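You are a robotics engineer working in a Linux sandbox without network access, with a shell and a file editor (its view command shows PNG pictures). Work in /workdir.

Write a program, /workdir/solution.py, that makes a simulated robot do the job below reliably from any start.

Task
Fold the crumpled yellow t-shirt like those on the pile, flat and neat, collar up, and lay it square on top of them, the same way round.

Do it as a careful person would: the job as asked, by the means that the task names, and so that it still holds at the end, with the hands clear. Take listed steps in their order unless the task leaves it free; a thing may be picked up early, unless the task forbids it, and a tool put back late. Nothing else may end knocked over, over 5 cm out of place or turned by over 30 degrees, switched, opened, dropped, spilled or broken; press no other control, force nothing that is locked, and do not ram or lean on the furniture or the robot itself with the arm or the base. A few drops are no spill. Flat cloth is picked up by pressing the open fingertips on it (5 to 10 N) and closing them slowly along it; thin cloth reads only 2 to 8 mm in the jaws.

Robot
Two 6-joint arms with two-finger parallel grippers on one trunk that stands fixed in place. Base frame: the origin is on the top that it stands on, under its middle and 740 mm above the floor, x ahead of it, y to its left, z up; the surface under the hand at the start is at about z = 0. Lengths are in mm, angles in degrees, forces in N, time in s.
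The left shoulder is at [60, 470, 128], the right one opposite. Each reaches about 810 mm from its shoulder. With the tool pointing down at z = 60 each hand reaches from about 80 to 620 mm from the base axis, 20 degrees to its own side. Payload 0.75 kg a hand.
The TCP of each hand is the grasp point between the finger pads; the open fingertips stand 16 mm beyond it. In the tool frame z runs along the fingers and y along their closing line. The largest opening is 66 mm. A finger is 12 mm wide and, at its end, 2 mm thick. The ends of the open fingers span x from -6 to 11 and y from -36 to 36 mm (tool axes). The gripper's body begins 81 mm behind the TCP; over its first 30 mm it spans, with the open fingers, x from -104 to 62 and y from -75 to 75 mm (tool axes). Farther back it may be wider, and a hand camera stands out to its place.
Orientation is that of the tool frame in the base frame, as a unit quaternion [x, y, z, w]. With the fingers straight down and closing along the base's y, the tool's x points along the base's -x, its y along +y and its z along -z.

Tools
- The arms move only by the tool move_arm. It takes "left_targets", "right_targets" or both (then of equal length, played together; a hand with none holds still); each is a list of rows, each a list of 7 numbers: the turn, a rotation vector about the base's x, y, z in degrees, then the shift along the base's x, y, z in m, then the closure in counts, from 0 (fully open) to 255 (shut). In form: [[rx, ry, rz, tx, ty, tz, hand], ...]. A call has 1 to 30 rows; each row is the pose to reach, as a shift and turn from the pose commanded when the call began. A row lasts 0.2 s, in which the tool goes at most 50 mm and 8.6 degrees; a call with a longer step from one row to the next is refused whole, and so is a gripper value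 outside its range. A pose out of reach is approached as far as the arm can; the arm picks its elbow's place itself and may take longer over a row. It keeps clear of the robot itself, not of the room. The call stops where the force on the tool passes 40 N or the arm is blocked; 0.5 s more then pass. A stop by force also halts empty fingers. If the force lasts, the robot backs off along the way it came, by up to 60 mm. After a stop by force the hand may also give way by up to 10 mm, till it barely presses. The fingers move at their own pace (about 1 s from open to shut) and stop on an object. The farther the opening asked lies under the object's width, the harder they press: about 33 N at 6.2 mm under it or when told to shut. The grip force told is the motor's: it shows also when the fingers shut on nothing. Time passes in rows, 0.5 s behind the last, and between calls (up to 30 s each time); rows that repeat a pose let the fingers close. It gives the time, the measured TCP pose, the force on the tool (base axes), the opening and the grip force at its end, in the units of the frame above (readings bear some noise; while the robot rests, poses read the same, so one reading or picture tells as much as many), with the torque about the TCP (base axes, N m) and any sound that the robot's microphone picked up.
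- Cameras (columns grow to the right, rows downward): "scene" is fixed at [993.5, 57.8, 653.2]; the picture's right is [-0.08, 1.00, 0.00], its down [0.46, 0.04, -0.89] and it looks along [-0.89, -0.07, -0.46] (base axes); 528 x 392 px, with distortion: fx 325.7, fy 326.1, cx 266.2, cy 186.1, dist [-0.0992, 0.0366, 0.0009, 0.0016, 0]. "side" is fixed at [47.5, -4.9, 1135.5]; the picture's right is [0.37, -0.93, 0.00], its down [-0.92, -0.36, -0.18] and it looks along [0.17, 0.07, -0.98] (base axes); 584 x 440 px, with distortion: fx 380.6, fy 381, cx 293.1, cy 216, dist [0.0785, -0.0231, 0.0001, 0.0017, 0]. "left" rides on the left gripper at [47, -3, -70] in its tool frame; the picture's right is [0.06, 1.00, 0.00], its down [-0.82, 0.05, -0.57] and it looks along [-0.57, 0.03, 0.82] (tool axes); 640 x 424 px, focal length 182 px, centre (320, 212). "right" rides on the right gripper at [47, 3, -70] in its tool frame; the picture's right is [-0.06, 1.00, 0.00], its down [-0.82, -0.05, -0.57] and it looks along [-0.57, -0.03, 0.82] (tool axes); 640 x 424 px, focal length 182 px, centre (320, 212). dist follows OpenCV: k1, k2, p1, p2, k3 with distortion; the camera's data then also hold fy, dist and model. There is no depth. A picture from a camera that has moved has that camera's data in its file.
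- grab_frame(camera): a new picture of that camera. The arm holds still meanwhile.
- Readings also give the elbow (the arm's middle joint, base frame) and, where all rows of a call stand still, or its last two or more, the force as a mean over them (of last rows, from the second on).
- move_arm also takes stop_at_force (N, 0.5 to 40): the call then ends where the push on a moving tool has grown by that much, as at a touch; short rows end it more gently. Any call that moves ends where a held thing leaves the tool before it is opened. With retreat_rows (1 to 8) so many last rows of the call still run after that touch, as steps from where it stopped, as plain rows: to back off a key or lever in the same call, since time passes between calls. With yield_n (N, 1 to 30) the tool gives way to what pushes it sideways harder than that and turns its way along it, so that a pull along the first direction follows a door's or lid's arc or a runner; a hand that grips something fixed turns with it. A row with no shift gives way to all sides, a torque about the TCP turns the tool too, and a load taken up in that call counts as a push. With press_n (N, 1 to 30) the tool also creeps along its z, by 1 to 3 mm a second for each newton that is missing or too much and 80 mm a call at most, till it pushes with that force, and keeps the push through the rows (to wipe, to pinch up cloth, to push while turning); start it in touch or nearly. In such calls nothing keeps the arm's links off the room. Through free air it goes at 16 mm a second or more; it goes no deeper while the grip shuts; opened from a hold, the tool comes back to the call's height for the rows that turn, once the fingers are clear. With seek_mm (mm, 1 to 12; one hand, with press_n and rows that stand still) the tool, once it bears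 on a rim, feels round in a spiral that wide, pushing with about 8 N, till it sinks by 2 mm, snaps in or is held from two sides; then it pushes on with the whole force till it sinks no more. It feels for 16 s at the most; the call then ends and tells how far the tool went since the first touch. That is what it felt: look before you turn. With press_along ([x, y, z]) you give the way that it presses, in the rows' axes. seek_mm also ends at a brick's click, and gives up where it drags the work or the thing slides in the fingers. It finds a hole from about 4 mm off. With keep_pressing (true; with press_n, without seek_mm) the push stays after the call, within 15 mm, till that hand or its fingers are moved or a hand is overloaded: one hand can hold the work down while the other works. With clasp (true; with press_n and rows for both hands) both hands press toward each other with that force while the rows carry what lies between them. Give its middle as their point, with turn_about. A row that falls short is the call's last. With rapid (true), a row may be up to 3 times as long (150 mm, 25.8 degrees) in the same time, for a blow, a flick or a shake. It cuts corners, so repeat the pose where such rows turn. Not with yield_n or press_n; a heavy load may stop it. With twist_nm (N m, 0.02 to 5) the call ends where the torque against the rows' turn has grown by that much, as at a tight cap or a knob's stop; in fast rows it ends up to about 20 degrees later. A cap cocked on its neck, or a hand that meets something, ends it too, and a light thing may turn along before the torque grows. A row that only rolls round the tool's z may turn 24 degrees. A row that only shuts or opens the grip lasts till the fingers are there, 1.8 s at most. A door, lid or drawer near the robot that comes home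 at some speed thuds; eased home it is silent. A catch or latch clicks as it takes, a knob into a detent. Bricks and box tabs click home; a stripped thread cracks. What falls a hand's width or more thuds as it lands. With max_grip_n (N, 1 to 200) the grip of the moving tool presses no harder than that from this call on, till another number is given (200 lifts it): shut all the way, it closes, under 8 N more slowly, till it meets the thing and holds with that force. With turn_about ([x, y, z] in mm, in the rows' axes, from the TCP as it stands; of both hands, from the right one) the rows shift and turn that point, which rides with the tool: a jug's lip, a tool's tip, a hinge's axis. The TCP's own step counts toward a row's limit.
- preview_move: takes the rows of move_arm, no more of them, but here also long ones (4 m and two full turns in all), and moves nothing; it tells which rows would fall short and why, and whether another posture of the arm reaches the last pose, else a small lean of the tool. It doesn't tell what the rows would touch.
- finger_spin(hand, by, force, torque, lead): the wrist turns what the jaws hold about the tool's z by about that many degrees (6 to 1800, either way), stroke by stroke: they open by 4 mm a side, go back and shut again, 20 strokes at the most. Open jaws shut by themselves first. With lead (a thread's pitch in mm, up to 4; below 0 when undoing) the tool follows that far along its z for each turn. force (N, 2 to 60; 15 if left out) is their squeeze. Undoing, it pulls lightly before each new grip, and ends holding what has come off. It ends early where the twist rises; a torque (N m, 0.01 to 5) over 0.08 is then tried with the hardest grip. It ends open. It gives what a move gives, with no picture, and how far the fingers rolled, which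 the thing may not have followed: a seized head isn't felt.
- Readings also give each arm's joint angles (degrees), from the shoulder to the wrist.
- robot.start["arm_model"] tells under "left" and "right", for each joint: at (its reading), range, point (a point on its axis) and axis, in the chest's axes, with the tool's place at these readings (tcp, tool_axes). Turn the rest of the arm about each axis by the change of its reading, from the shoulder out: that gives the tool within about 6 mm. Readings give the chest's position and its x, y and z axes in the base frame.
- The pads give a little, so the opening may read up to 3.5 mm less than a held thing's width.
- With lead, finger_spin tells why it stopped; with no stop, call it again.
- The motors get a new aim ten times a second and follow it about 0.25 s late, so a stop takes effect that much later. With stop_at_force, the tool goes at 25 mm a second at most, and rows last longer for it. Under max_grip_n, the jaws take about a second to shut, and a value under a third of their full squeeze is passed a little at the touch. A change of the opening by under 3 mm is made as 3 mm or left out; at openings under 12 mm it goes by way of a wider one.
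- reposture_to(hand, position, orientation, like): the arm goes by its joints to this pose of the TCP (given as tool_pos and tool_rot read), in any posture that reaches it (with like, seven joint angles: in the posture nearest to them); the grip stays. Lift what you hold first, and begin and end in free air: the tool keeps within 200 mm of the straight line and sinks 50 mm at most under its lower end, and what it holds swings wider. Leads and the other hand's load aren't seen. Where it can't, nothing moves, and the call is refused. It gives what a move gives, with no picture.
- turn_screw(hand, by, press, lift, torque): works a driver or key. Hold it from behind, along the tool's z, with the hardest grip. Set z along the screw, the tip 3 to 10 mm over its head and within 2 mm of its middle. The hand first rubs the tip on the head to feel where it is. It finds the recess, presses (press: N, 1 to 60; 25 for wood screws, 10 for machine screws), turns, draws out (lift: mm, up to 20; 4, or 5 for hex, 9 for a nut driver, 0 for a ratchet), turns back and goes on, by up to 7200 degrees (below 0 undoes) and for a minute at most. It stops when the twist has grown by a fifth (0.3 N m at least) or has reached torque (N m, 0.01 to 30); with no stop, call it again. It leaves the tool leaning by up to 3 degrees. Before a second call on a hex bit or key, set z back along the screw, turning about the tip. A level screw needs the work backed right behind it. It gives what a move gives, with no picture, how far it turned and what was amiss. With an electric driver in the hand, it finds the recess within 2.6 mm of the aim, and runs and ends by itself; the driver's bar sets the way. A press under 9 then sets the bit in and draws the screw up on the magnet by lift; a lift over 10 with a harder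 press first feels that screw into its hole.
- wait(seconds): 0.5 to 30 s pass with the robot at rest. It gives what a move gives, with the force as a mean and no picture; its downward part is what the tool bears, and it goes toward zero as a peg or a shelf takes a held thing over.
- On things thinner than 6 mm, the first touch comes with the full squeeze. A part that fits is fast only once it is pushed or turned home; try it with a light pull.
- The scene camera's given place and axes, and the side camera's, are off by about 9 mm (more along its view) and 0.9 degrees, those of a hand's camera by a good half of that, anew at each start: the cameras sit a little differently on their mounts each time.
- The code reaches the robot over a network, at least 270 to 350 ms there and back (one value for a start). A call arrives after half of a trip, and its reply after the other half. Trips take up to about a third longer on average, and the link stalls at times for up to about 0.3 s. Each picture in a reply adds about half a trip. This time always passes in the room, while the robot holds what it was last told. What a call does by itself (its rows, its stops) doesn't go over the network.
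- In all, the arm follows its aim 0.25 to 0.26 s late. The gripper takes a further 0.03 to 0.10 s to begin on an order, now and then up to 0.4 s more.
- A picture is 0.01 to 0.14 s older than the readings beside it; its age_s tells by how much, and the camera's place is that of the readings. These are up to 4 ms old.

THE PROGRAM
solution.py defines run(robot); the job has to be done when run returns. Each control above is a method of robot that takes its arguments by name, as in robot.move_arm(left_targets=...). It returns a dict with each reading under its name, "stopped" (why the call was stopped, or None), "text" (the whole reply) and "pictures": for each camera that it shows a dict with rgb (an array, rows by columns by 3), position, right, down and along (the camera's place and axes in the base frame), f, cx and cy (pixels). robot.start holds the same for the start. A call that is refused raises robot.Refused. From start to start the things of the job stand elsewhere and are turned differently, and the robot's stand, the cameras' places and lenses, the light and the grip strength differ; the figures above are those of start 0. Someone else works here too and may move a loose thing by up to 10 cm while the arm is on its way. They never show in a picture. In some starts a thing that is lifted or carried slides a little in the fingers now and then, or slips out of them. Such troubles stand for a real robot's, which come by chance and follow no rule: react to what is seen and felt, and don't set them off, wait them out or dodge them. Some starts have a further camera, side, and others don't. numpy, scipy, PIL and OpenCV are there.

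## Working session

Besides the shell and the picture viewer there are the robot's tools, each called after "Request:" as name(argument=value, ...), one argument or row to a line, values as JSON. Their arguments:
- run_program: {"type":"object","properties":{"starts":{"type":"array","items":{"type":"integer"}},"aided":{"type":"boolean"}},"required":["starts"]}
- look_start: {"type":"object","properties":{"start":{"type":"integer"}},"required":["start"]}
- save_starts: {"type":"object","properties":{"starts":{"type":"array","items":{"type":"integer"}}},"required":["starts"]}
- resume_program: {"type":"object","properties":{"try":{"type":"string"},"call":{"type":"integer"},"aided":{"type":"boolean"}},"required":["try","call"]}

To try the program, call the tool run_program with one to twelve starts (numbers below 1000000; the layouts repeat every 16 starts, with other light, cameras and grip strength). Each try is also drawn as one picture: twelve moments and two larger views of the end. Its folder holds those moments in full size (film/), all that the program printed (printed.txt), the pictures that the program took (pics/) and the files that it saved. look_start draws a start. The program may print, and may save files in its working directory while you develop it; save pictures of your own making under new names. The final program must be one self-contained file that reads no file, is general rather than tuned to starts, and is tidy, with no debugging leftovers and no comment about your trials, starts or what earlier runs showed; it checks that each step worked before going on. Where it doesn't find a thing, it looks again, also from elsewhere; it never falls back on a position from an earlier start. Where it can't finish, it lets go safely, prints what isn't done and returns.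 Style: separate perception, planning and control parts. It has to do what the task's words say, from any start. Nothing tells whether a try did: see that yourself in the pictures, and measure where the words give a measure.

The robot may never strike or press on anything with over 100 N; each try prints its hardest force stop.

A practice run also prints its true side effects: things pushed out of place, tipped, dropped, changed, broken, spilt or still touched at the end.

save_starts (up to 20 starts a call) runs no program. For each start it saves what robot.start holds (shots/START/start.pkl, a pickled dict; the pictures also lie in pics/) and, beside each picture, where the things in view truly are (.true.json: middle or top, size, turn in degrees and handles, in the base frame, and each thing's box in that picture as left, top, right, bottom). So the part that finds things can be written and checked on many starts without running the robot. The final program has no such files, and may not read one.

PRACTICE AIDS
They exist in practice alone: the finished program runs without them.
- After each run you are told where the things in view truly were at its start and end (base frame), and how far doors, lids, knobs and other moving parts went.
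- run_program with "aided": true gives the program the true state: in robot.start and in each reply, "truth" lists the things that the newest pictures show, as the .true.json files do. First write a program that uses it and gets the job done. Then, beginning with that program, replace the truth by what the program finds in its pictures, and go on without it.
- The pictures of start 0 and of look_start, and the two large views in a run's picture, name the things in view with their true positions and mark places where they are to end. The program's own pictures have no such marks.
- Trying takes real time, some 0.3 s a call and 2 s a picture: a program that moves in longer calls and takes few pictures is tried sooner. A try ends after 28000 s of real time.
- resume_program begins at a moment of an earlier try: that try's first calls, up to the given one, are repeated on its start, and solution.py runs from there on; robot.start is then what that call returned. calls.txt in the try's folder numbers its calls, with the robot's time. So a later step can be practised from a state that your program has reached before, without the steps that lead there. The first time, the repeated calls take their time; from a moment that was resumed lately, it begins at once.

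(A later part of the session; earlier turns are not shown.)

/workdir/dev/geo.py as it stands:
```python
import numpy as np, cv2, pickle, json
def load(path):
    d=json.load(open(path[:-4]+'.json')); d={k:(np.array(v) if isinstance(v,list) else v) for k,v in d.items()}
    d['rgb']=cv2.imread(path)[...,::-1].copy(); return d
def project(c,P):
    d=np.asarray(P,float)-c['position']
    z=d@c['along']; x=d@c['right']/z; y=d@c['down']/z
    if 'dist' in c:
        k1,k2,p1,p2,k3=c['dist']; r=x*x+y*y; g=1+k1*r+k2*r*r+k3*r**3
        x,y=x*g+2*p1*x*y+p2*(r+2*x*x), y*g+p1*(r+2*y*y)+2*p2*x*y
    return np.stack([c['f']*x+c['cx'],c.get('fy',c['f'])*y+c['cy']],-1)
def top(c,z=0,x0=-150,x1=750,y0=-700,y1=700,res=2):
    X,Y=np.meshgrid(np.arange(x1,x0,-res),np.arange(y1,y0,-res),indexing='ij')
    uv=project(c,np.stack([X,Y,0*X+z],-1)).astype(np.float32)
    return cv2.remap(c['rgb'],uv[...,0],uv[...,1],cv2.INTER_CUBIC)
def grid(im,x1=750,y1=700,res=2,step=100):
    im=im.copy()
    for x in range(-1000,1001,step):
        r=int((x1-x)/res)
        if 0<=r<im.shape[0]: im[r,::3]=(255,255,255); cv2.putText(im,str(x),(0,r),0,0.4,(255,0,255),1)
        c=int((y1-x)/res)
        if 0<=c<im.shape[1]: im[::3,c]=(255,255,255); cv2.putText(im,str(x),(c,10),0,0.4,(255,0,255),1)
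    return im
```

```bash
cd /workdir; cat src/e_plan.py src/f_ctl.py
```

```text
# ======================================================================================
# Planning: where to take the shirt and how to move it
# ======================================================================================

class Goal:
    """A waypoint of one hand's fingertips; what is left out stays as it is."""

    def __init__(self, place=(None,) * 3, yaw=None, lean=(None,) * 2, opening=None, rows=1):
        self.values = [*place, yaw, *lean, opening]
        self.rows = rows

    def after(self, state, trim):
        """The state at this waypoint; the trim is added to the place that it gives."""
        return np.array([old if new is None else new + extra
                         for old, new, extra in zip_longest(state, self.values, trim, fillvalue=0)], float)


# A pinch: how far inside the edge, how wide, how far under the surface it aims, the least thickness that
# it should catch, how much its direction matters, how much farther in it is tried the next time, and
# how far each hand is best tilted.
Pinch = namedtuple("Pinch", "inset opening depth least strictness creep tilts", defaults=[{LEFT: 0, RIGHT: 0}])
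HEAP_PINCH = Pinch(inset=8, opening=30, depth=3, least=0.7, strictness=1.0, creep=10)
CORNER_PINCH = Pinch(inset=12, opening=34, depth=3, least=0.7, strictness=0.6, creep=10)
PILE_PINCH = Pinch(inset=30, opening=30, depth=-8, least=0.7, strictness=0.3, creep=8)
HEM_PINCH = Pinch(inset=0, opening=34, depth=5, least=0.7, strictness=0.2, creep=6)
FOLD_PINCH = Pinch(inset=20, opening=44, depth=5, least=2.6, strictness=2.0, creep=0)
CREASE_PINCH = Pinch(inset=33, opening=66, depth=6, least=5.2, strictness=20.0, creep=0, tilts={LEFT: 48, RIGHT: 16})

# A drape: the hands end on the frame's origin, coming from so far along it, with so much cloth hanging.
Drape = namedtuple("Drape", "frame travel hang landing")
OPENING_DRAPE = Drape(Frame((495, 115), 180), travel=337, hang=338, landing=14)

PARK = {LEFT: (300, 540, 220), RIGHT: (300, -540, 220)}
TABLE_MIDDLE = np.array([320.0, 100])
STRETCH, TUCK_LEAN, FLARE, TAPER, ROLL_IN = 18.0, 25.0, 10.0, 3.0, 7.0
LANDING = ((255, 188), (215, 180), (60, 54), (45, 42), (26, 20))


def flat_drape(pile):
    """The drape that lays the shirt out for folding: beside the pile, its collar away from the robot."""
    bed = Frame((106, np.clip(pile.shirt.points[:, 1].max() + HALF_WIDTH + 35, 20, 110)), 13)
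    return Drape(bed, travel=432, hang=410, landing=8)


def lookout_path(place):
    """To where the right hand's camera looks down on a place."""
    return [Goal((place[0] + 15, place[1], 340), 0, (-15, 0), OPEN)]


def corners_to_hang_by(shirt, turn_over):
    """Sharp corners on the left come first; those on the right turn the shirt over."""
    if turn_over:
        return sorted(shirt.corners(), key=lambda corner: corner.place[1])
    return sorted(shirt.corners(), key=lambda corner: corner.share + 0.0012 * length(corner.place - SHOULDER[LEFT][:2]))


def corners_to_open_by(shirt, hold):
    """The corners far from where the shirt hung. That on the collar's side comes first, for it is the other sleeve."""
    collar = shirt.collar_heading()
    pull = np.zeros(2) if collar is None else 0.6 * unit(collar)
    corners = [corner for corner in shirt.corners() if length(corner.place - hold) > 400]
    return sorted(corners, key=lambda corner: -length(corner.place - hold) - corner.place @ pull)


def corners_to_change_to(shirt, holds):
    """(hand, corner) for the corners that hung low; sharp ones far from the other hand's hold come first."""
    merits = {}
    for corner in shirt.corners_off_collar():
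        depth = OPENING_DRAPE.frame.local(corner.place)[1]
        for hand, other in permutations(HANDS) if depth > 130 else ():
            merits[hand, corner] = length(corner.place - holds[other]) + 0.3 * depth - 500 * corner.share
    return sorted(merits, key=merits.get, reverse=True)


def hem_spots(hem):
    """Where each hand takes the hem."""
    left, right = sorted(hem, key=lambda corner: -corner.place[1])
    inward = heading(left.place - right.place) - 90
    inward += 180 * (unit(inward) @ (unit(left.inward) + unit(right.inward)) < 0)
    return {LEFT: Spot(left.inset(16), inward), RIGHT: Spot(right.inset(16), inward)}


def hanging_paths(start):
    """The left hand lets the shirt hang free, then lays it in a line across the table."""
    top = np.array([370, -10, 570])
    rise = [Goal(start + (0, 0, 20)), Goal((*(0.6 * start + 0.4 * top)[:2], 280), bearing(LEFT, start), (0, 0)),
            Goal(top, bearing(LEFT, top))]
    return rise, [Goal((370, -15, 510)), Goal((350, 260, 280), -45), Goal((335, 480, 80)), Goal((330, 540, 25))]


def draping_paths(drape, states, span, yaws=None):
    """Both hands raise the cloth between them, then lower it while they move away from where it lands."""
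    frame, top = drape.frame, drape.hang + 55
    left, right = states[LEFT][:2], states[RIGHT][:2]
    turn = wrap(frame.axis + 90 - heading(left - right), 180)
    halfway = Frame(((left + right) / 2 + frame.at(0, drape.travel)) / 2, frame.axis - turn / 2)
    rise, fall = {}, {}
    for hand in HANDS:
        u = frame.side(hand) * span / 2
        yaw = yaws[hand] if yaws else 0.8 * bearing(hand, frame.at(u, drape.travel / 2))
        rise[hand] = [Goal((*halfway.at(0.96 * u, 0), 0.68 * top), (yaw + states[hand][YAW]) / 2, (0, 0)),
                      Goal((*frame.at(u, drape.travel), top), yaw)]
        fall[hand] = [Goal((*frame.at(u, share * drape.travel), height))
                      for share, height in ((1, drape.hang + 15), (0.8, 0.9 * drape.hang), (0.12, 60), (0, drape.landing))]
    return rise, fall


def flat_frame(shirt, bed):
    """The frame of a shirt that lies flat: from the middle of its hem to that of its collar."""
    frame = shirt.squared(bed, 30, 120)
    hem, neck = frame.at(shirt.sides(frame, 45).mean(), 0), bed.at(*shirt.neck(bed))
    if length(neck - hem) < SHIRT_LENGTH - 50 or abs(np.ptp(shirt.sides(frame, 100)) - 2 * HALF_WIDTH) > 35:
        raise Setback("the shirt does not lie flat")
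    return Frame(hem, heading(neck - hem))


def fold_line(shirt, frame, side, half_width, first):
    """For tucking one side under: the spots that the hands take, where they end, and the way to the middle."""
    far, near = np.sort(side * shirt.sides(frame, 45))
    beyond = HALF_WIDTH if first else half_width + ROLL_IN - TAPER + 3
    half_width += ROLL_IN * first
    at_hem = side * ((near - HALF_WIDTH) + (far + beyond)) / 2 + side * (half_width - TAPER)
    at_shoulder = shirt.neck(frame, side)[0] + side * (half_width - COLLAR_PEAK)
    hem = frame.at(at_hem, shirt.ends(frame, at_hem)[0])
    shoulder = frame.at(at_shoulder, shirt.ends(frame, at_shoulder)[1])
    start = 0 if first else shirt.ends(frame, -50 * side)[0]
    if not first:
        at_shoulder = side * max(side * at_shoulder, np.min(side * shirt.sides(frame, 340)) + 2 * half_width + ROLL_IN)
    line = Frame(frame.at(at_hem, start), heading(frame.at(at_shoulder, SHIRT_LENGTH) - frame.at(at_hem, 0)))
    reach = SHIRT_LENGTH + neckline(half_width) + STRETCH
    spots = {RIGHT: Spot(hem, line.axis), LEFT: Spot(shoulder, line.axis + 180)}
    ends = {RIGHT: line.at(0, FOLD_PINCH.inset), LEFT: line.at(0, reach - FOLD_PINCH.inset)}
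    return spots, ends, -side * line.basis[0]


def tucking_paths(ends, inward, states):
    """The fold line is lifted until the flap hangs, then brought back low, so that the flap is left underneath."""
    lift, lay = {}, {}
    for hand, end in ends.items():
        lift[hand] = [Goal((*end + inset * inward, height)) for inset, height in ((25, 55), (100, 125), (185, 165))]
        lay[hand] = [Goal((*end + inset * inward, height), lean=states[hand][LEAN] + share * TUCK_LEAN * inward)
                     for inset, height, share in ((190, 118, 0), (135, 108, 0), (95, 44, 0.5), (36, 38, 1), (0, 8, 1))]
    return lift, lay


def strip_faults(shirt, frame, pile):
    """What is amiss with the shirt once both sides are tucked under."""
    neck = shirt.neck(frame)
    sides = np.array([shirt.sides(frame, v) for v in np.linspace(25, neck[1] - 50, 12)])
    return [fault for fault, found in (
        ("the strip is not as wide as it should be", abs(np.median(np.ptp(sides, axis=1)) + FLARE - pile.size[0]) > 22),
        ("the strip's sides are not straight", np.abs(sides - np.median(sides, axis=0)).max() > 16),
        ("the collar is not in the strip's middle", abs(neck[0]) > 18)) if found]


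def crease_spots(shirt, frame, pile):
    """Where the hands take the strip, so that the part with the collar is as long as the pile."""
    v = shirt.neck(frame)[1] - pile.size[1] - 7
    right, left = shirt.sides(frame, v)
    return {LEFT: Spot(frame.at(left, v), frame.axis - 90), RIGHT: Spot(frame.at(right, v), frame.axis + 90)}


def stacking_paths(frame, states, pile):
    """The strip is lifted until it hangs double, and laid on the pile from the collar's end on.

    The opening fingers then brush down the ridge that they held."""
    lift, lay, settle, brush = {}, {}, {}, {}
    span, crease = length(states[LEFT][:2] - states[RIGHT][:2]) + 4, -pile.size[1] / 2
    turn = wrap(pile.frame.axis - frame.axis)
    for hand in HANDS:
        above = [(*pile.frame.at(SIDE[hand] * span / 2, crease + v), pile.top + height)
                 for v, height in (*LANDING, (-8, 26), (-8, 80))]
        lean = length(states[hand][LEAN]) * unit(heading(states[hand][LEAN]) + turn)
        lift[hand] = [Goal((None, None, 240)), Goal(above[0], states[hand][YAW] + turn, lean)]
        lay[hand], settle[hand] = [Goal(place) for place in above[1:3]], [Goal(place) for place in above[3:5]]
        brush[hand] = [Goal(opening=30), Goal(above[5], rows=3), Goal(above[6])]
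    return lift, lay, settle, brush


def packet_faults(packet, pile):
    """What is amiss with the folded shirt on the pile."""
    shirt, frame = packet.shirt, packet.frame
    bounds = np.percentile(pile.frame.local(shirt.points), [0.2, 99.8], axis=0)
    return [fault for fault, found in (
        ("the shirt is not the pile's size", np.abs(packet.size - pile.size - 6).max() > 23),
        ("the shirt's edges are off the pile's", np.abs(np.abs(bounds) - pile.size / 2 - 3).max() > 22),
        ("the shirt lies askew", abs(wrap(frame.axis - pile.frame.axis)) > 8),
        ("the shirt is not square", area(shirt.mask) < 0.85 * np.prod(packet.size)),
        ("the collar is not in the middle", abs(shirt.neck(frame)[0]) > 18)) if found]


def lowering_paths(places):
    """Whatever hangs from the hands is carried to the middle of the table and lowered there."""
    shift = TABLE_MIDDLE - np.mean(list(places.values()), axis=0)[:2]
    return {hand: [Goal((None, None, max(place[2], 420))), Goal((*place[:2] + shift, None)), Goal((None, None, 50))]
            for hand, place in places.items()}


# ======================================================================================
# Control: the hands
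# ======================================================================================

ROW_SHIFT, ROW_TURN, MAX_ROWS = 49.0, 8.4, 30


def rows_along(route, pace, least):
    """Evenly timed rows along a route of {hand: state}, none longer than the pace allows."""
    states = {hand: np.array([stop[hand] for stop in route]) for hand in route[0]}
    effort = np.zeros(len(route) - 1)
    for hand in states:
        stances = Stances(hand, states[hand])
        turns = np.degrees((stances.rotation[1:] * stances.rotation[:-1].inv()).magnitude())
        effort = np.max([effort, length(np.diff(stances.tcp, axis=0)) / ROW_SHIFT, turns / ROW_TURN], axis=0)
    effort = np.r_[0, np.cumsum(effort / pace + 1e-6)]
    count = max(least, int(np.ceil(1.02 * effort[-1])))
    return [{hand: np.array([np.interp(done, effort, column) for column in states[hand].T]) for hand in states}
            for done in np.linspace(0, effort[-1], count + 1)[1:]]


class Hands:
    """Moves the two hands along fingertip paths.

    It keeps each hand's wanted state and its commanded one, which leans as far as the arm needs."""

    def __init__(self, robot):
        self.robot, self.reply, self.room = robot, robot.start, Room()
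        self.wanted, self.state = {}, {}
        for hand in HANDS:
            self.adopt_reading(hand, 0.0 if self.reply[f"{hand}_finger_force"] > 5 else min(OPEN, self.width(hand)))

    def width(self, hand):
        return self.reply[f"{hand}_gripper_width"]

    def holds(self, hand):
        return self.state[hand][OPENING] == 0 and self.width(hand) > 0.7

    def place(self, hand):
        """Where the fingertips were told to be."""
        return self.state[hand][PLACE].copy()

    def span(self):
        return length(self.place(LEFT)[:2] - self.place(RIGHT)[:2])

    def lag(self, hand):
        """How far the hand stands off its command."""
        return np.array(self.reply[f"{hand}_tool_pos"]) - Stances(hand, self.state[hand]).tcp[0]

    def others(self, hands):
        return {hand: self.state[hand] for hand in HANDS if hand not in hands}

    def adopt_reading(self, hand, opening):
        position = np.array(self.reply[f"{hand}_tool_pos"])
        axes = Rotation.from_quat(self.reply[f"{hand}_tool_rot"]).as_matrix()
        lean = heading([-axes[2, 2], length(axes[:2, 2])]) * unit(heading(axes[:, 2]))
        closing = Rotation.from_rotvec([-lean[1], lean[0], 0], degrees=True).apply(axes[:, 1])
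        ahead = bearing(hand, position)
        yaw = ahead + wrap(heading(closing) - 90 - ahead)
        self.wanted[hand] = self.state[hand] = np.r_[position + tip_offset(axes, opening), yaw, lean, opening]

    def move(self, paths, pace=1.0, trimmed=False):
        """Plays {hand: [Goal, ...]} together; raises Setback if a hand is stopped or falls short.

        A trimmed move aims off by as much as the hands now stand off their commands."""
        trims = {hand: -0.8 * trimmed * np.clip(self.lag(hand), -15, 15) for hand in paths}
        rows, wanted = self.plan(paths, pace, trims)
        for first in range(0, len(rows), MAX_ROWS):
            self.play(rows[first:first + MAX_ROWS], rapid=pace > 1)
        self.wanted.update(wanted)

    def carry(self, paths, pace=1.0, trimmed=False):
        """A move at whose end its hands must still hold the shirt."""
        self.move(paths, pace, trimmed)
        for hand in paths:
            if not self.holds(hand):
                raise Setback(f"the shirt slipped from the {hand} hand")

    def plan(self, paths, pace, trims):
        """Rows of {hand: state}, and the states wanted at the end."""
        wanted, now = ({hand: states[hand] for hand in paths} for states in (self.wanted, self.state))
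        rows = []
        for goals in zip_longest(*paths.values(), fillvalue=Goal()):
            ends = {hand: goal.after(wanted[hand], trims[hand]) for hand, goal in zip(paths, goals)}
            parts = 1 + int(max(length(ends[hand][PLACE] - wanted[hand][PLACE]) for hand in paths) / 60)
            route = [now]
            for share in np.arange(1, parts + 1) / parts:
                between = {hand: wanted[hand] + share * (ends[hand] - wanted[hand]) for hand in paths}
                route.append(leaning(between, route[-1], self.others(paths), self.room))
            rows += rows_along(route, pace, max(goal.rows for goal in goals))
            wanted, now = ends, route[-1]
        return rows, wanted

    def play(self, rows, rapid):
        arguments = {"rapid": True} if rapid else {}
        for hand in rows[0]:
            start, stances = Stances(hand, self.state[hand]), Stances(hand, [row[hand] for row in rows])
            arguments[f"{hand}_targets"] = np.c_[
                (stances.rotation * start.rotation[0].inv()).as_rotvec(degrees=True), (stances.tcp - start.tcp) / 1000,
                np.clip(255 * (1 - stances.states[:, OPENING] / OPEN), 0, 255)].tolist()
        try:
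            self.reply = self.robot.move_arm(**arguments)
        except self.robot.Refused as refusal:
            raise Setback(f"a move was refused: {refusal}")
        self.state.update(rows[-1])
        self.wanted.update(rows[-1])
        astray = [hand for hand in rows[0] if length(self.lag(hand)) > 45]
        if self.reply["stopped"] or astray:
            for hand in rows[0]:
                self.adopt_reading(hand, self.state[hand][OPENING])
            raise Setback(self.reply["stopped"] or f"the {astray[0]} hand fell short")

    def pinch_states(self, spots, pinch, floor):
        return cheapest({hand: pinch_offers(hand, np.r_[spot.inset(pinch.inset), floor + 25], spot.inward + 90,
                                            pinch.opening, pinch.strictness, pinch.tilts[hand])
                         for hand, spot in spots.items()}, self.others(spots), self.room)

    def reaches(self, hand, spot, pinch, floor=0.0):
        try:
            return bool(self.pinch_states({hand: spot}, pinch, floor))
        except Setback:
            return False

    def pinch(self, spots, pinch, floor=0.0):
        """Presses the open fingertips on the cloth and closes them; tries again, firmer, where they catch too little."""
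        for attempt in range(3):
            states = self.pinch_states(spots, pinch, floor)
            approach = {}
            for hand, state in states.items():
                if attempt:
                    approach[hand] = [Goal(opening=pinch.opening), Goal((*state[:2], floor + 26), state[YAW], state[LEAN])]
                else:
                    approach[hand] = [Goal((None, None, max(self.place(hand)[2], floor + 85))),
                                      Goal((*state[:2], floor + 85), state[YAW], state[LEAN], pinch.opening),
                                      Goal((None, None, floor + 22), rows=2)]
            self.move(approach, pace=2)
            aims = {hand: state[:2] - 0.8 * np.clip(self.lag(hand)[:2], -8, 8) for hand, state in states.items()}
            self.move({hand: [Goal((*aim, floor - pinch.depth), rows=2), Goal(), Goal(opening=0), Goal((*aim, floor + 15))]
                       for hand, aim in aims.items()})
            spots = {hand: spot for hand, spot in spots.items()
                     if self.width(hand) <= pinch.least and not (attempt and self.holds(hand))}
            if not spots:
                return
            pinch = pinch._replace(inset=pinch.inset + pinch.creep, opening=min(OPEN, pinch.opening + 10),
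                                   depth=pinch.depth + 4)
        raise Setback("the fingers did not catch the cloth")

    def release(self, hands=HANDS, opening=34):
        self.move({hand: [Goal(opening=opening), Goal(self.place(hand) + (0, 0, 55))] for hand in hands})

    def park(self, hands=HANDS):
        """Raises the hands, opens them and takes them out of the cameras' way."""
        paths = {}
        for hand in hands:
            place = self.place(hand)
            place[:2] += 0.15 * (PARK[hand][:2] - place[:2])
            paths[hand] = [Goal((*place[:2], max(place[2], 150))), Goal(PARK[hand], 0, (0, 0), OPEN)]
        self.move(paths, pace=1.8)

    def put_down(self):
        """Lays down whatever the hands hold and clears the table of them, as far as they can be moved."""
        holding = {hand: self.place(hand) for hand in HANDS if self.holds(hand)}
        steps = [partial(self.park, [hand]) for hand in HANDS if hand not in holding]
        if holding:
            steps += [partial(self.move, lowering_paths(holding), 1.5), partial(self.release, holding)]
        shut = [hand for hand in HANDS if self.state[hand][OPENING] == 0 and hand not in holding]
        for step in [partial(self.release, shut)] * bool(shut) + steps + [self.park]:
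            with suppress(Setback):
                step()
```

```bash
cd /workdir; cat src/g_job.py dev/v15.py dev/spy.py
```

```text
# ======================================================================================
# Control: the job
# ======================================================================================

STRICT_ATTEMPTS, LENIENT_ATTEMPTS = 4, 2


class Job:
    def __init__(self, robot):
        self.eyes, self.hands = Eyes(robot), Hands(robot)
        self.pile = None
        self.face_down = False

    def carry_out(self):
        """Folds and stacks the shirt, anew if it comes out badly; returns what is amiss in the end."""
        self.hands.park()
        self.hands.room = Room(self.eyes.shirt().view)
        faults = []
        for attempt in range(STRICT_ATTEMPTS + LENIENT_ATTEMPTS):
            strict = attempt < STRICT_ATTEMPTS
            try:
                faults = self.fold_and_stack(strict)
                if not faults or not strict:
                    break
            except Setback as setback:
                faults = ["the shirt is not folded and stacked", str(setback)]
                self.hands.put_down()
        return faults

    def fold_and_stack(self, strict):
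        self.pile = self.pile or self.view_pile("red")
        shirt, frame = self.spread()
        for side in (-1, 1):
            shirt = self.tuck(shirt, frame, side, first=side < 0)
        frame = shirt.squared(frame, 40, 370)
        faults = strip_faults(shirt, frame, self.pile)
        if faults and strict:
            raise Setback(faults[0])
        self.pile = self.view_pile("red")
        self.stack(shirt, frame)
        return packet_faults(self.view_pile("yellow"), self.pile)

    def view_pile(self, colour):
        """The packet on top of the pile, looked at from afar and from right above."""
        overview, shirt = self.eyes.search(colour, self.pile.top if self.pile else 0.0)
        place = shirt.points.mean(axis=0)
        for tries_left in (1, 0):
            self.hands.move({RIGHT: lookout_path(place)}, pace=1.5)
            closeup = self.eyes.photo(RIGHT)
            self.hands.park([RIGHT])
            try:
                return top_of_pile(overview, closeup, colour)
            except Setback:
                if not tries_left:
                    raise
            overview, place = self.eyes.search(colour, 0.0)[0], place - (0, 40)

    def spread(self):
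        """Brings the shirt flat and face up beside the pile; returns it with its frame."""
        drape, shirt = flat_drape(self.pile), self.eyes.shirt()
        hem = None if self.face_down else shirt.hem()
        for tries_left in (2, 1, 0):
            self.drape_by_hem(hem or self.open_out(shirt), drape)
            shirt = self.eyes.shirt()
            self.face_down = not shirt.shows_print()
            try:
                if self.face_down:
                    raise Setback("the shirt lies face down")
                return shirt, flat_frame(shirt, drape.frame)
            except Setback:
                if not tries_left:
                    raise
            hem = None if self.face_down else shirt.far_corners(Frame(drape.frame.origin, drape.frame.axis + 180))

    def open_out(self, shirt):
        """Opens the shirt between the hands, changing corners until its hem shows; returns the hem's corners."""
        self.take_both_ends(shirt)
        for changes_left in (3, 2, 1, 0):
            self.drape(OPENING_DRAPE, min(self.hands.span() + 5, 480))
            shirt = self.eyes.shirt()
            hem = shirt.hem() or shirt.rolled_hem(OPENING_DRAPE.frame)
            if hem:
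                self.hands.release()
                return hem
            changes = corners_to_change_to(shirt, {hand: self.hands.place(hand)[:2] for hand in HANDS})
            changes = [change for change in changes if self.hands.reaches(*change, CORNER_PINCH)]
            if not changes or not changes_left:
                raise Setback("the shirt's hem does not show")
            hand, corner = changes[0]
            self.hands.release([hand])
            self.hands.pinch({hand: corner}, CORNER_PINCH)

    def take_both_ends(self, shirt):
        """The left hand hangs the shirt and lays it in a line; the right one takes the end that hung lowest."""
        corners = corners_to_hang_by(shirt, self.face_down)
        for _ in range(3):
            if self.pile.covers(shirt.points.mean(axis=0), margin=30):
                corners = corners_to_hang_by(self.eyes.shirt(self.pile.top + 20), False)
            if not self.take_corner(LEFT, corners):
                self.take_corner(RIGHT, corners)
                raise Setback("the shirt lay out of the left hand's reach")
            rise, fall = hanging_paths(self.hands.place(LEFT))
            self.hands.carry({LEFT: rise}, pace=1.6)
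            self.hands.carry({LEFT: fall}, pace=1.2)
            shirt, hold = self.eyes.shirt(), self.hands.place(LEFT)[:2]
            for corner in corners_to_open_by(shirt, hold):
                if self.hands.reaches(RIGHT, corner, CORNER_PINCH):
                    self.hands.pinch({RIGHT: corner}, CORNER_PINCH)
                    return
            corners = sorted(shirt.corners(), key=lambda corner: -length(corner.place - hold))
            self.hands.release([LEFT])
        raise Setback("the shirt does not hang out to its length")

    def take_corner(self, hand, corners):
        """Pinches the first of the corners that the hand reaches, on the pile or clear of it; False if there is none."""
        for corner in corners:
            if self.pile.covers(corner.inset(PILE_PINCH.inset), margin=-8):
                pinch, floor = PILE_PINCH, self.pile.top
            elif self.pile.covers(corner.inset(HEAP_PINCH.inset), margin=30):
                continue
            else:
                pinch, floor = HEAP_PINCH, 0.0
            if self.hands.reaches(hand, corner, pinch, floor):
                self.hands.pinch({hand: corner}, pinch, floor)
                return True
        return False

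    def drape(self, drape, span, yaws=None):
        rise, fall = draping_paths(drape, self.hands.wanted, span, yaws)
        self.hands.carry(rise, pace=1.4)
        self.hands.carry(fall)

    def drape_by_hem(self, hem, drape):
        spots = hem_spots(hem)
        self.hands.pinch(spots, HEM_PINCH)
        turn = wrap(drape.frame.axis + 90 - heading(spots[LEFT].place - spots[RIGHT].place))
        self.drape(drape, self.hands.span() - 10, {hand: self.hands.wanted[hand][YAW] + turn for hand in HANDS})
        self.hands.release()
        self.hands.park()

    def tuck(self, shirt, frame, side, first):
        """Tucks one side of the shirt under it; returns the shirt as it lies then."""
        spots, ends, inward = fold_line(shirt, frame, side, (self.pile.size[0] - FLARE) / 2, first)
        self.hands.pinch(spots, FOLD_PINCH)
        for paths in tucking_paths(ends, inward, self.hands.wanted):
            self.hands.carry(paths)
        self.hands.release(opening=26)
        self.hands.park()
        return self.eyes.shirt(7.0)

    def stack(self, shirt, frame):
        self.hands.pinch(crease_spots(shirt, frame, self.pile), CREASE_PINCH)
        lift, lay, settle, brush = stacking_paths(frame, self.hands.wanted, self.pile)
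        self.hands.carry(lift)
        self.hands.carry(lay, trimmed=True)
        self.hands.carry(settle, trimmed=True)
        self.hands.move(brush, trimmed=True)
        self.hands.park()


def run(robot):
    job = Job(robot)
    try:
        faults = job.carry_out()
    except Exception as error:
        job.hands.put_down()
        faults = ["the shirt is not folded and stacked", str(error)]
    print("Not done: " + "; ".join(faults) if faults else "The shirt lies folded on the pile.")
import sys; sys.path.insert(0, '/workdir/dev')
from spy import *
import json
limit(125)
sol.STRICT_ATTEMPTS, sol.LENIENT_ATTEMPTS = 0, 1
K = (START-16) % 12
DEPTH, COMB = (6, 13, 20)[K % 3], K // 3 != 1
if COMB: sol.LANDING = ((300, 150), (280, 105), (225, 30), (100, 26), (26, 22))
log('VARIANT depth', DEPTH, 'comb', COMB)
def pics(*names):
    for n in names: R[0].grab_frame(camera=n)
def stack(job, shirt, frame):
    H = job.hands
    tell = lambda n: log(n, *[(H.state[h][:6], H.lag(h), np.array(H.reply[h+'_wrist_force']), H.width(h)) for h in HANDS])
    states = H.pinch_states(crease_spots(shirt, frame, job.pile), CREASE_PINCH._replace(inset=28), 0)
    H.move({h: [Goal((None, None, max(H.place(h)[2], 85))), Goal((*s[:2], 85), s[YAW], s[LEAN], 66), Goal((None, None, 30), rows=2)] for h, s in states.items()}, pace=2)
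    tell('HOVER'); pics('left', 'right')
    aims = {h: s[:2] - 0.8*np.clip(H.lag(h)[:2], -8, 8) for h, s in states.items()}
    H.move({h: [Goal((*a, -DEPTH), rows=3), Goal(rows=2)] for h, a in aims.items()}); tell('PRESS'); pics('left', 'right', 'side')
    H.move({h: [Goal(opening=0), Goal((*a, 15))] for h, a in aims.items()}); tell('SHUT'); pics('left', 'right', 'side')
    json.dump({'frame': [*frame.origin, frame.axis], 'states': {h: list(s) for h, s in states.items()}}, open('crease.json', 'w'))
    lift, lay, settle, brush = stacking_paths(frame, H.wanted, job.pile)
    H.carry(lift); tell('HUNG'); pics('scene')
    H.carry(lay, trimmed=True); tell('LOW'); pics('scene', 'side')
    H.carry(settle, trimmed=True); tell('LAID'); pics('side')
    H.move(brush, trimmed=True)
    H.park(); pics('scene')
sol.Job.stack = stack
"""Runs dev/sol.py with logging; variants are set by the caller."""
import sys; sys.path.insert(0, '/workdir/dev')
import sol, traceback
from sol import *
from wrap import *
R = [None]
def after(owner, name, tell):
    f = getattr(owner, name)
    def g(*a, **k):
        try: r = f(*a, **k)
        except Setback as e: log('SETBACK in', name, ':', e); raise
        except Exception: log('ERROR in', name, traceback.format_exc()); raise
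        tell(r, *a, **k); return r
    setattr(owner, name, g)
def looked(r, eyes, height=4.0):
    name = sys._getframe(2).f_code.co_name; draw(R[0], r.view.rgb, name, [], [c.place for c in r.corners()]); log('LOOK', name, 'area', int(area(r.mask)//100))
after(sol.Eyes, 'shirt', looked)
after(sol.Hands, 'pinch', lambda r, H, spots, p, floor=0: [log('PINCH', h, s.inset(p.inset), tuple(p), 'dev', round(wrap(H.state[h][YAW]-s.inward, 180)), 'lean', H.state[h][LEAN], 'held', H.width(h), 'at', H.place(h)+H.lag(h)) for h, s in spots.items()])
after(sol, 'flat_frame', lambda fr, s, bed: log('FLAT', fr.origin, round(fr.axis), 'W', s.sides(fr, 20), s.sides(fr, 100), 'neck', s.neck(fr), 'u', fr.local(s.points).min(0), fr.local(s.points).max(0)))
after(sol, 'fold_line', lambda r, s, fr, side, F, first: log('FOLD', side, round(F), 'spots', *[fr.local(r[0][h].place) for h in HANDS[::-1]], 'ends', *[fr.local(r[1][h]) for h in HANDS[::-1]]))
after(sol, 'strip_faults', lambda r, s, fr, pile: log('STRIP', fr.origin, round(fr.axis), *[s.sides(fr, v) for v in (25, 100, 200, 300, 370)], 'neck', s.neck(fr), r))
after(sol, 'packet_faults', lambda r, p, pile: log('RESULT', pile.frame.local(p.frame.origin), round(p.frame.axis-pile.frame.axis), p.size, round(area(p.shirt.mask)/np.prod(p.size), 2), 'neck', p.shirt.neck(p.frame), 'rise', round(p.top-pile.top), r))
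def piled(p, o, c, colour):
    log('PILE', colour, p.frame.origin, round(p.frame.axis, 1), p.size, round(p.top))
    if colour == 'yellow': draw(R[0], p.shirt.view.rgb, 'pile', [p.shirt.border])
after(sol, 'top_of_pile', piled)
after(sol.Job, 'fold_and_stack', lambda r, *a: log('ATTEMPT', r))
after(sol.Job, 'carry_out', lambda r, *a: log('END', r))
def before(owner, name, do):
    f = getattr(owner, name)
    def g(*a, **k): do(*a, **k); return f(*a, **k)
    setattr(owner, name, g)
def limit(seconds):
    def check(*a, **k):
        if R[0].t > seconds: raise RuntimeError('out of time')
    before(sol.Job, 'drape', check); before(sol.Job, 'take_both_ends', check)
def run(robot):
    R[0] = Logged(robot); sol.run(R[0])
```

```bash
cd /workdir; cat dev/zoom.py dev/wrap.py dev/hc.py dev/prof.py dev/ed.py dev/build.py; grep -h -E "VARIANT|STRIP|RESULT|SHUT" runs/015_start{19,20,21,22}/log.txt
```

```text
import sys, glob, os; sys.path.insert(0,'/workdir/dev')
import geo
from lib import *
# zoom.py out cols x0,x1,y0,y1,res,z  run:start:call ...
out, cols = sys.argv[1], int(sys.argv[2]); x0,x1,y0,y1,res,z = map(float, sys.argv[3].split(',')); ims=[]
for a in sys.argv[4:]:
    r,s,c = a.split(':'); d=f'/workdir/runs/{r}_start{s}/pics'; fs=sorted(glob.glob(d+'/*_side.png'))
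    p0=geo.load(fs[1]); cam=Camera(p0); cam.calibrate(p0['rgb']); p=geo.load(fs[int(c)] if c[0] in '-+' else f'{d}/{int(c):03d}_side.png')
    X,Y=np.meshgrid(np.arange(x1,x0,-res),np.arange(y1,y0,-res),indexing='ij'); uv=cam.project(np.dstack([X,Y,0*X+z])).astype(np.float32)
    im=cv2.remap(p['rgb'],uv[...,0],uv[...,1],cv2.INTER_CUBIC)
    for g in range(-600,700,50):
        if x0<g<x1: im[int((x1-g)/res),::6]=255; cv2.putText(im,str(g),(0,int((x1-g)/res)),0,.3,(0,0,0))
        if y0<g<y1: im[::6,int((y1-g)/res)]=255; cv2.putText(im,str(g),(int((y1-g)/res),8),0,.3,(0,0,0))
    cv2.putText(im,a,(30,im.shape[0]-4),0,.45,(255,255,255)); ims.append(im)
ims+=[0*ims[0]]*(-len(ims)%cols)
cv2.imwrite(out,np.vstack([np.hstack(ims[i:i+cols]) for i in range(0,len(ims),cols)])[...,::-1])
"""Logging wrapper for development runs."""
import os, time, builtins, numpy as np, cv2
np.set_printoptions(precision=0, suppress=True, linewidth=220)
LOG = open('log.txt', 'w', buffering=1)
START = int(''.join(c for c in os.getcwd().split('start')[-1].split('_')[0] if c.isdigit()))
def log(*a): builtins.print(*a, file=LOG)
class Logged:
    def __init__(s, robot):
        s.robot = robot; s.start = robot.start; s.Refused = robot.Refused; s.n = 0; s.t = 0; s.truth = None; s.things = []; s.note(robot.start)
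    def note(s, r):
        s.t = r.get('t', s.t); s.cpu = time.process_time()
        for t in r.get('truth', []):
            if 'yellow' in t['name']: s.truth = t
        s.things = r.get('truth', s.things)
    def move_arm(s, **kw):
        t = time.time(); cpu = time.process_time()-s.cpu; r = s.robot.move_arm(**kw); s.n += 1; s.note(r)
        log('  #%d t=%.1f real=%.0f cpu=%.1f' % (s.n, s.t, time.time()-t, cpu), *[f"| {h[0]} {np.array(r[h+'_tool_pos'])} F{np.array(r[h+'_wrist_force'])} w{r[h+'_gripper_width']}" for h in ('left', 'right') if h+'_targets' in kw], r['stopped'] or '')
        return r
    def grab_frame(s, camera):
        r = s.robot.grab_frame(camera=camera); s.n += 1; s.note(r)
        if s.truth and camera == 'side': log('  #%d pic' % s.n, np.array(s.truth['own_corners']).round().astype(int).tolist(), s.truth['neck'], s.truth['lies_open'], s.truth['top_z'])
        return r
    def __getattr__(s, k):
        def f(**kw):
            r = getattr(s.robot, k)(**kw); s.n += 1; s.note(r); return r
        return f
def px(p): return np.round((np.array((380, 650))-1-(np.asarray(p, float)[..., :2]-(-100., -620.))/2)[..., ::-1]).astype(np.int32)
def draw(robot, rgb, name, lines=(), dots=()):
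    im = np.ascontiguousarray(rgb[::-1, ::-1].astype(np.uint8))
    for l, c in zip(lines, [(255, 0, 255), (0, 255, 255), (0, 255, 0), (255, 255, 255)]*3): cv2.polylines(im, [px(l)], True, c, 1)
    for d in dots: cv2.circle(im, tuple(map(int, px(d))), 4, (0, 255, 0), 1)
    t = robot.truth
    if t:
        for k, q in zip(['H1', 'H2', 'S1', 'S2', 'N'], t['own_corners']+[t['neck']]):
            u = tuple(map(int, px(q))); cv2.circle(im, u, 2, (255, 0, 0), -1); cv2.putText(im, k, u, 0, .4, (0, 0, 255), 1)
    cv2.imwrite(f'v{robot.n:03d}_{name}.png', im[..., ::-1])
import sys, glob, cv2, numpy as np
run=sys.argv[1]; rows=[]
for s in sys.argv[2:]:
    d=f'/workdir/runs/{run}_start{s}/pics'; L=sorted(glob.glob(d+'/*_left.png'))[-3:]; n0=int(L[0].split('/')[-1][:3])
    Rr=[f for f in sorted(glob.glob(d+'/*_right.png')) if int(f.split('/')[-1][:3])>n0][:3]
    ims=[cv2.resize(cv2.imread(f)[60:340,170:470],(266,248),interpolation=cv2.INTER_AREA) for f in L+Rr]
    cv2.putText(ims[0],s,(2,15),0,.6,(0,0,255),2); rows.append(np.hstack(ims))
cv2.imwrite('/workdir/view/a.png',np.vstack(rows))
import sys, glob, cv2, numpy as np, json
run=sys.argv[1]; ims=[]; N=int(sys.argv[2])
for s in sys.argv[3:]:
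    d=f'/workdir/runs/{run}_start{s}/pics'; sc=sorted(glob.glob(d+'/*_scene.png'))[1:]
    j=json.load(open(sc[0][:-4]+'.json'))
    # hanging cloth rectified on the plane x=280
    sys.path.insert(0,'/workdir/dev'); import geo, sol
    p=sol.Photo(geo.load(sc[0])); Z,Y=np.meshgrid(np.arange(320,20,-1.),np.arange(-385,-120,1.),indexing='ij'); uv=p.project(np.dstack([0*Y+285,Y,Z]),np.zeros(6)).astype(np.float32)
    im=cv2.remap(p.data['rgb'],uv[...,0],uv[...,1],cv2.INTER_CUBIC)[...,::-1].copy(); im[::6,35::50]=255; cv2.putText(im,s,(2,15),0,.6,(0,0,255),2); ims.append(im)
ims+=[0*ims[0]]*(-len(ims)%6)
cv2.imwrite('/workdir/view/a.png',np.vstack([np.hstack(ims[i:i+6]) for i in range(0,len(ims),6)]))
def sub(f,a,b):
    f='/workdir/'+f; s=open(f).read(); assert s.count(a)==1,(f,a,s.count(a)); open(f,'w').write(s.replace(a,b))
import glob, sys
out = sys.argv[1] if len(sys.argv) > 1 else '/workdir/dev/sol.py'
open(out, 'w').write(''.join(open(f).read() for f in sorted(glob.glob('/workdir/src/[a-z]_*.py'))))
VARIANT depth 6 comb False
STRIP [104.   5.] 15 [-80.  83.] [-82.  83.] [-83.  81.] [-79.  78.] [-76.  78.] neck [  2. 436.] []
SHUT (array([298., 111.,  15., -75.,  12., -42.]), array([-4.,  3., -7.]), array([ 4., -3., -2.]), 4.4) (array([327.,  12.,  15., 105.,  -5.,  19.]), array([ -5.,  -5., -10.]), array([2., 3., 0.]), 5.9)
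RESULT [-1.  8.] 0 [195. 222.] 0.84 neck [ -8. 105.] rise 28 ['the shirt is not square']
VARIANT depth 13 comb False
STRIP [100.  42.] 13 [-81.  90.] [-83.  80.] [-82.  81.] [-81.  80.] [-80.  82.] neck [  0. 432.] []
SHUT (array([293., 138.,  15., -77.,   6., -47.]), array([-4.,  4., -8.]), array([ 2., -1., -5.]), 33.4) (array([318.,  37.,  15., 103.,  -4.,  16.]), array([ -4.,  -5., -13.]), array([-2., -1., -2.]), 29.0)
VARIANT depth 20 comb False
STRIP [98. 22.] 14 [-87.  89.] [-87.  88.] [-86.  85.] [-87.  87.] [-87.  89.] neck [  8. 433.] []
SHUT (array([290., 130.,  15., -76.,  11., -43.]), array([-2.,  2., -6.]), array([ 2., -4., -4.]), 4.0) (array([318.,  19.,  15., 104.,  -4.,  16.]), array([-2., -4., -5.]), array([-2., -5.,  1.]), 2.0)
RESULT [-8.  9.] -1 [218. 234.] 0.82 neck [ 14. 118.] rise 29 ["the shirt is not the pile's size", "the shirt's edges are off the pile's", 'the shirt is not square']
VARIANT depth 6 comb True
STRIP [114.  13.] 17 [-84.  85.] [-85.  85.] [-86.  86.] [-84.  85.] [-82.  85.] neck [  0. 436.] []
SHUT (array([297., 127.,  15., -73.,  13., -42.]), array([-0.,  3., -6.]), array([ 4., -4., -3.]), 1.8) (array([330.,  17.,  15., 107.,  -5.,  15.]), array([ -0.,  -5., -13.]), array([ 1.,  1., -0.]), 7.6)
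RESULT [-20.   6.] -4 [211. 232.] 0.82 neck [-24. 110.] rise 23 ["the shirt is not the pile's size", "the shirt's edges are off the pile's", 'the shirt is not square', 'the collar is not in the middle']
```

View /workdir/start0/pics/000_side.png

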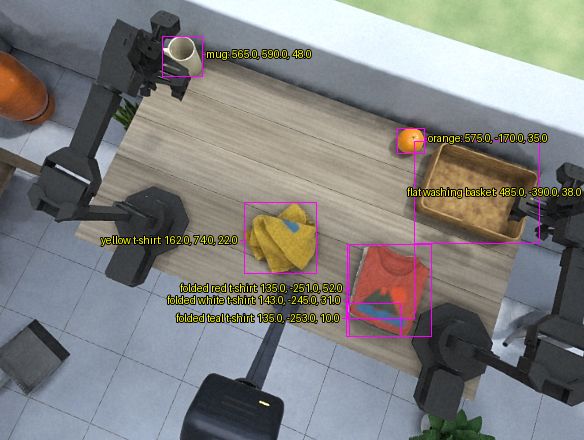

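```bash
cd /workdir; rm -f view/*.png; python3 dev/zoom.py view/a.png 4 -30,290,-400,-100,1.0,85 $(for s in 16 18 19 20 21 22 23 24 25 26 27; do echo 014:$s:-1; done) ; grep -h -E "RESULT" runs/014_start*/log.txt; cat dev/v14.py
```

```text
RESULT [-5.  7.] 2 [191. 224.] 0.88 neck [-10. 113.] rise 24 []
RESULT [-5. -8.] -2 [188. 225.] 0.86 neck [ 36. 107.] rise 21 ['the collar is not in the middle']
RESULT [-18.   4.] -7 [167. 212.] 0.91 neck [  0. 108.] rise 29 ["the shirt's edges are off the pile's"]
RESULT [-13.   6.] -6 [190. 223.] 0.86 neck [-38. 115.] rise 24 ["the shirt's edges are off the pile's", 'the collar is not in the middle']
RESULT [-9. -6.] -4 [165. 229.] 0.92 neck [  4. 117.] rise 30 []
RESULT [-14.  -6.] -1 [172. 221.] 0.85 neck [-14. 112.] rise 29 ["the shirt's edges are off the pile's"]
RESULT [-6.  9.] -3 [171. 219.] 0.91 neck [  0. 111.] rise 33 []
RESULT [-10.   5.] -1 [196. 236.] 0.84 neck [-28. 110.] rise 27 ['the shirt is not square', 'the collar is not in the middle']
RESULT [-15.   1.] -9 [195. 224.] 0.87 neck [-18. 114.] rise 24 ["the shirt's edges are off the pile's", 'the shirt lies askew']
RESULT [-11.  -6.] -1 [190. 234.] 0.87 neck [  2. 120.] rise 20 []
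import sys; sys.path.insert(0, '/workdir/dev')
from spy import *
limit(130)
sol.STRICT_ATTEMPTS, sol.LENIENT_ATTEMPTS = 0, 1
A, B, C = [(0,0,0),(0,0,1),(0,1,0),(0,1,1),(1,0,0),(1,0,1),(1,1,0),(1,1,1),(0,0,1),(0,1,0),(1,0,0),(1,1,1)][(START-16) % 12]
if A: sol.SECOND_TUCK = FIRST_TUCK[:-2] + SECOND_TUCK[-2:]
sol.ROLL, sol.TAPER = 6.0*B, 7.0*C
log('VARIANT high', A, 'roll', B, 'taper', C)
def pics(*names):
    for n in names: R[0].grab_frame(camera=n)
def stack(job, shirt, frame):
    H = job.hands
    H.pinch(crease_spots(shirt, frame, job.pile), CREASE_PINCH)
    lift, lay, settle, brush = stacking_paths(frame, H.wanted, job.pile)
    tell = lambda n: log(n, *[(H.state[h][:6], H.lag(h)) for h in HANDS])
    H.carry(lift); tell('HUNG'); pics('scene')
    H.carry(lay, trimmed=True); tell('LOW')
    H.carry(settle, trimmed=True); tell('LAID'); pics('scene')
    H.move(brush, trimmed=True)
    H.park()
sol.Job.stack = stack
def profile(H):
    H.move({LEFT: [Goal((170, -20, 200), -95, (0, -25)), Goal((170, -30, 75))]}, pace=1.8); pics('left')
    H.move({LEFT: [Goal((170, -20, 200))]}, pace=1.8)
def finish(r, job, strict):
    H, pile = job.hands, job.pile
    try:
        pics('scene'); profile(H)
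        at = lambda h, u, z: (*pile.frame.at(SIDE[h]*u, 50), pile.top + z)
        H.move({h: [Goal(at(h, 135, 110), -90*SIDE[h], (0, -40 if h == LEFT else 15), 66), Goal(at(h, 135, 14), rows=2)] for h in HANDS}, pace=1.8)
        H.move({h: [Goal(at(h, 90, 14), rows=5), Goal(at(h, 90, 14)), Goal(at(h, 125, 14), rows=2), Goal(at(h, 125, 110))] for h in HANDS}, trimmed=True)
        H.park(); pics('scene', 'side')
    except Setback as e: log('FINISH', e)
after(sol.Job, 'fold_and_stack', finish)
```

View /workdir/view/a.png

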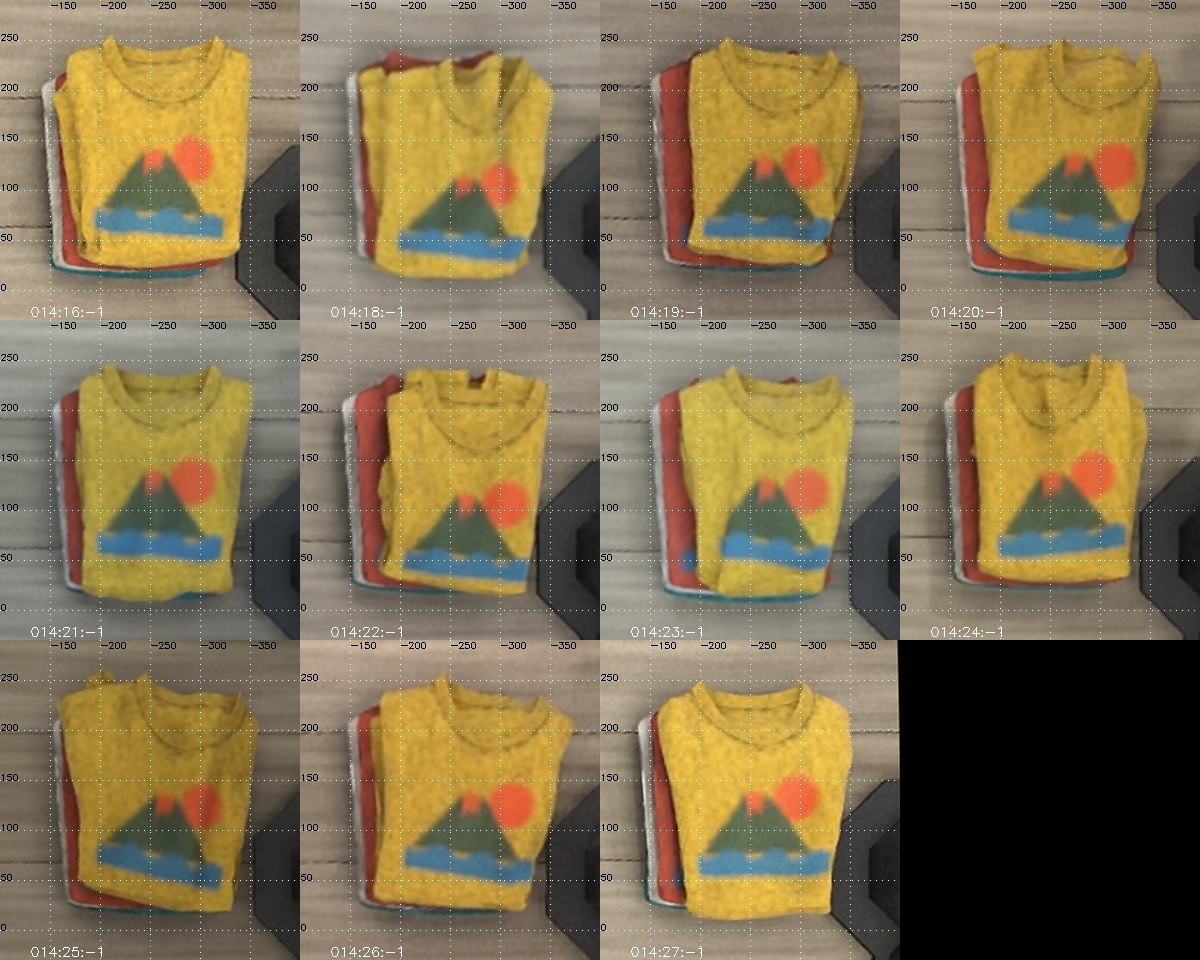

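```bash
cd /workdir; python3 - <<'E'
import glob, cv2, numpy as np
rows=[]
for s in (19,22,24,27):
    d=f'runs/015_start{s}/pics'; L=sorted(glob.glob(d+'/*_left.png'))[-3:]; n0=int(L[0].split('/')[-1][:3])
    R=[f for f in sorted(glob.glob(d+'/*_right.png')) if int(f.split('/')[-1][:3])>n0][:3]
    rows.append(np.hstack([cv2.imread(f)[40:330,130:510] for f in (L[1],L[2],R[1],R[2])]))
cv2.imwrite('view/a.png',np.vstack(rows))
E
grep -h -E "VARIANT|HOVER|PRESS|SHUT" runs/015_start{19,22,24,27}/log.txt
```

```text
VARIANT depth 6 comb False
HOVER (array([297., 112.,  30., -75.,  12., -42.]), array([-1.,  0.,  4.]), array([ 1., -1.,  2.]), 65.9) (array([325.,  11.,  30., 105.,  -5.,  19.]), array([-2., -1.,  4.]), array([1., 2., 2.]), 65.9)
PRESS (array([298., 111.,  -6., -75.,   7., -47.]), array([-1., -0.,  5.]), array([-3.,  4., 10.]), 65.9) (array([327.,  12.,  -6., 105.,  -5.,  19.]), array([-1.,  0., 10.]), array([ 1., -0., 11.]), 65.9)
SHUT (array([298., 111.,  15., -75.,  12., -42.]), array([-4.,  3., -7.]), array([ 4., -3., -2.]), 4.4) (array([327.,  12.,  15., 105.,  -5.,  19.]), array([ -5.,  -5., -10.]), array([2., 3., 0.]), 5.9)
VARIANT depth 6 comb True
HOVER (array([300., 129.,  30., -73.,  13., -42.]), array([ 3.,  2., -1.]), array([1., 1., 2.]), 66.0) (array([333.,  18.,  30., 107.,  -5.,  15.]), array([ 3.,  2., -1.]), array([-0.,  2.,  2.]), 66.0)
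PRESS (array([297., 127.,  -6., -73.,   8., -42.]), array([1., 1., 4.]), array([-4.,  4., 10.]), 65.6) (array([330.,  17.,  -6., 107.,  -5.,  15.]), array([4., 0., 6.]), array([ 3.,  2., 12.]), 65.6)
SHUT (array([297., 127.,  15., -73.,  13., -42.]), array([-0.,  3., -6.]), array([ 4., -4., -3.]), 1.8) (array([330.,  17.,  15., 107.,  -5.,  15.]), array([ -0.,  -5., -13.]), array([ 1.,  1., -0.]), 7.6)
VARIANT depth 20 comb True
HOVER (array([293., 114.,  30., -77.,  11., -47.]), array([1., 1., 1.]), array([-0., -0.,  2.]), 65.9) (array([317.,   8.,  30., 103.,  -4.,  16.]), array([-0., -1.,  2.]), array([0., 0., 2.]), 65.7)
PRESS (array([292., 112., -20., -77.,   1., -42.]), array([ 3., -3., 16.]), array([-6.,  7., 21.]), 65.4) (array([318.,   9., -20., 103.,  -4.,  21.]), array([ 5.,  8., 28.]), array([ 0., -2., 28.]), 65.9)
SHUT (array([292., 112.,  15., -77.,  11., -42.]), array([-1.,  2., -7.]), array([ 2., -4., -2.]), 4.6) (array([318.,   9.,  15., 103.,  -4.,  21.]), array([-3., -4., -3.]), array([-3., -5.,  0.]), 7.8)
VARIANT depth 20 comb True
HOVER (array([285., 111.,  30., -79.,  10., -47.]), array([-2.,  1.,  3.]), array([-0.,  1.,  2.]), 65.8) (array([310., -11.,  30., 101.,  -3.,  16.]), array([-4., -1.,  7.]), array([1., 1., 2.]), 65.5)
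PRESS (array([287., 110., -20., -79.,  -0., -42.]), array([ 2., -6., 24.]), array([-9.,  8., 26.]), 65.0) (array([313., -10., -20., 101.,  -3.,  16.]), array([-1.,  4., 26.]), array([-1., -4., 22.]), 65.5)
SHUT (array([287., 110.,  15., -79.,  10., -42.]), array([-1.,  1., -4.]), array([ 1., -4., -3.]), 7.0) (array([313., -10.,  15., 101.,  -3.,  16.]), array([-4., -6., -6.]), array([ 2.,  3., -1.]), 6.7)
```

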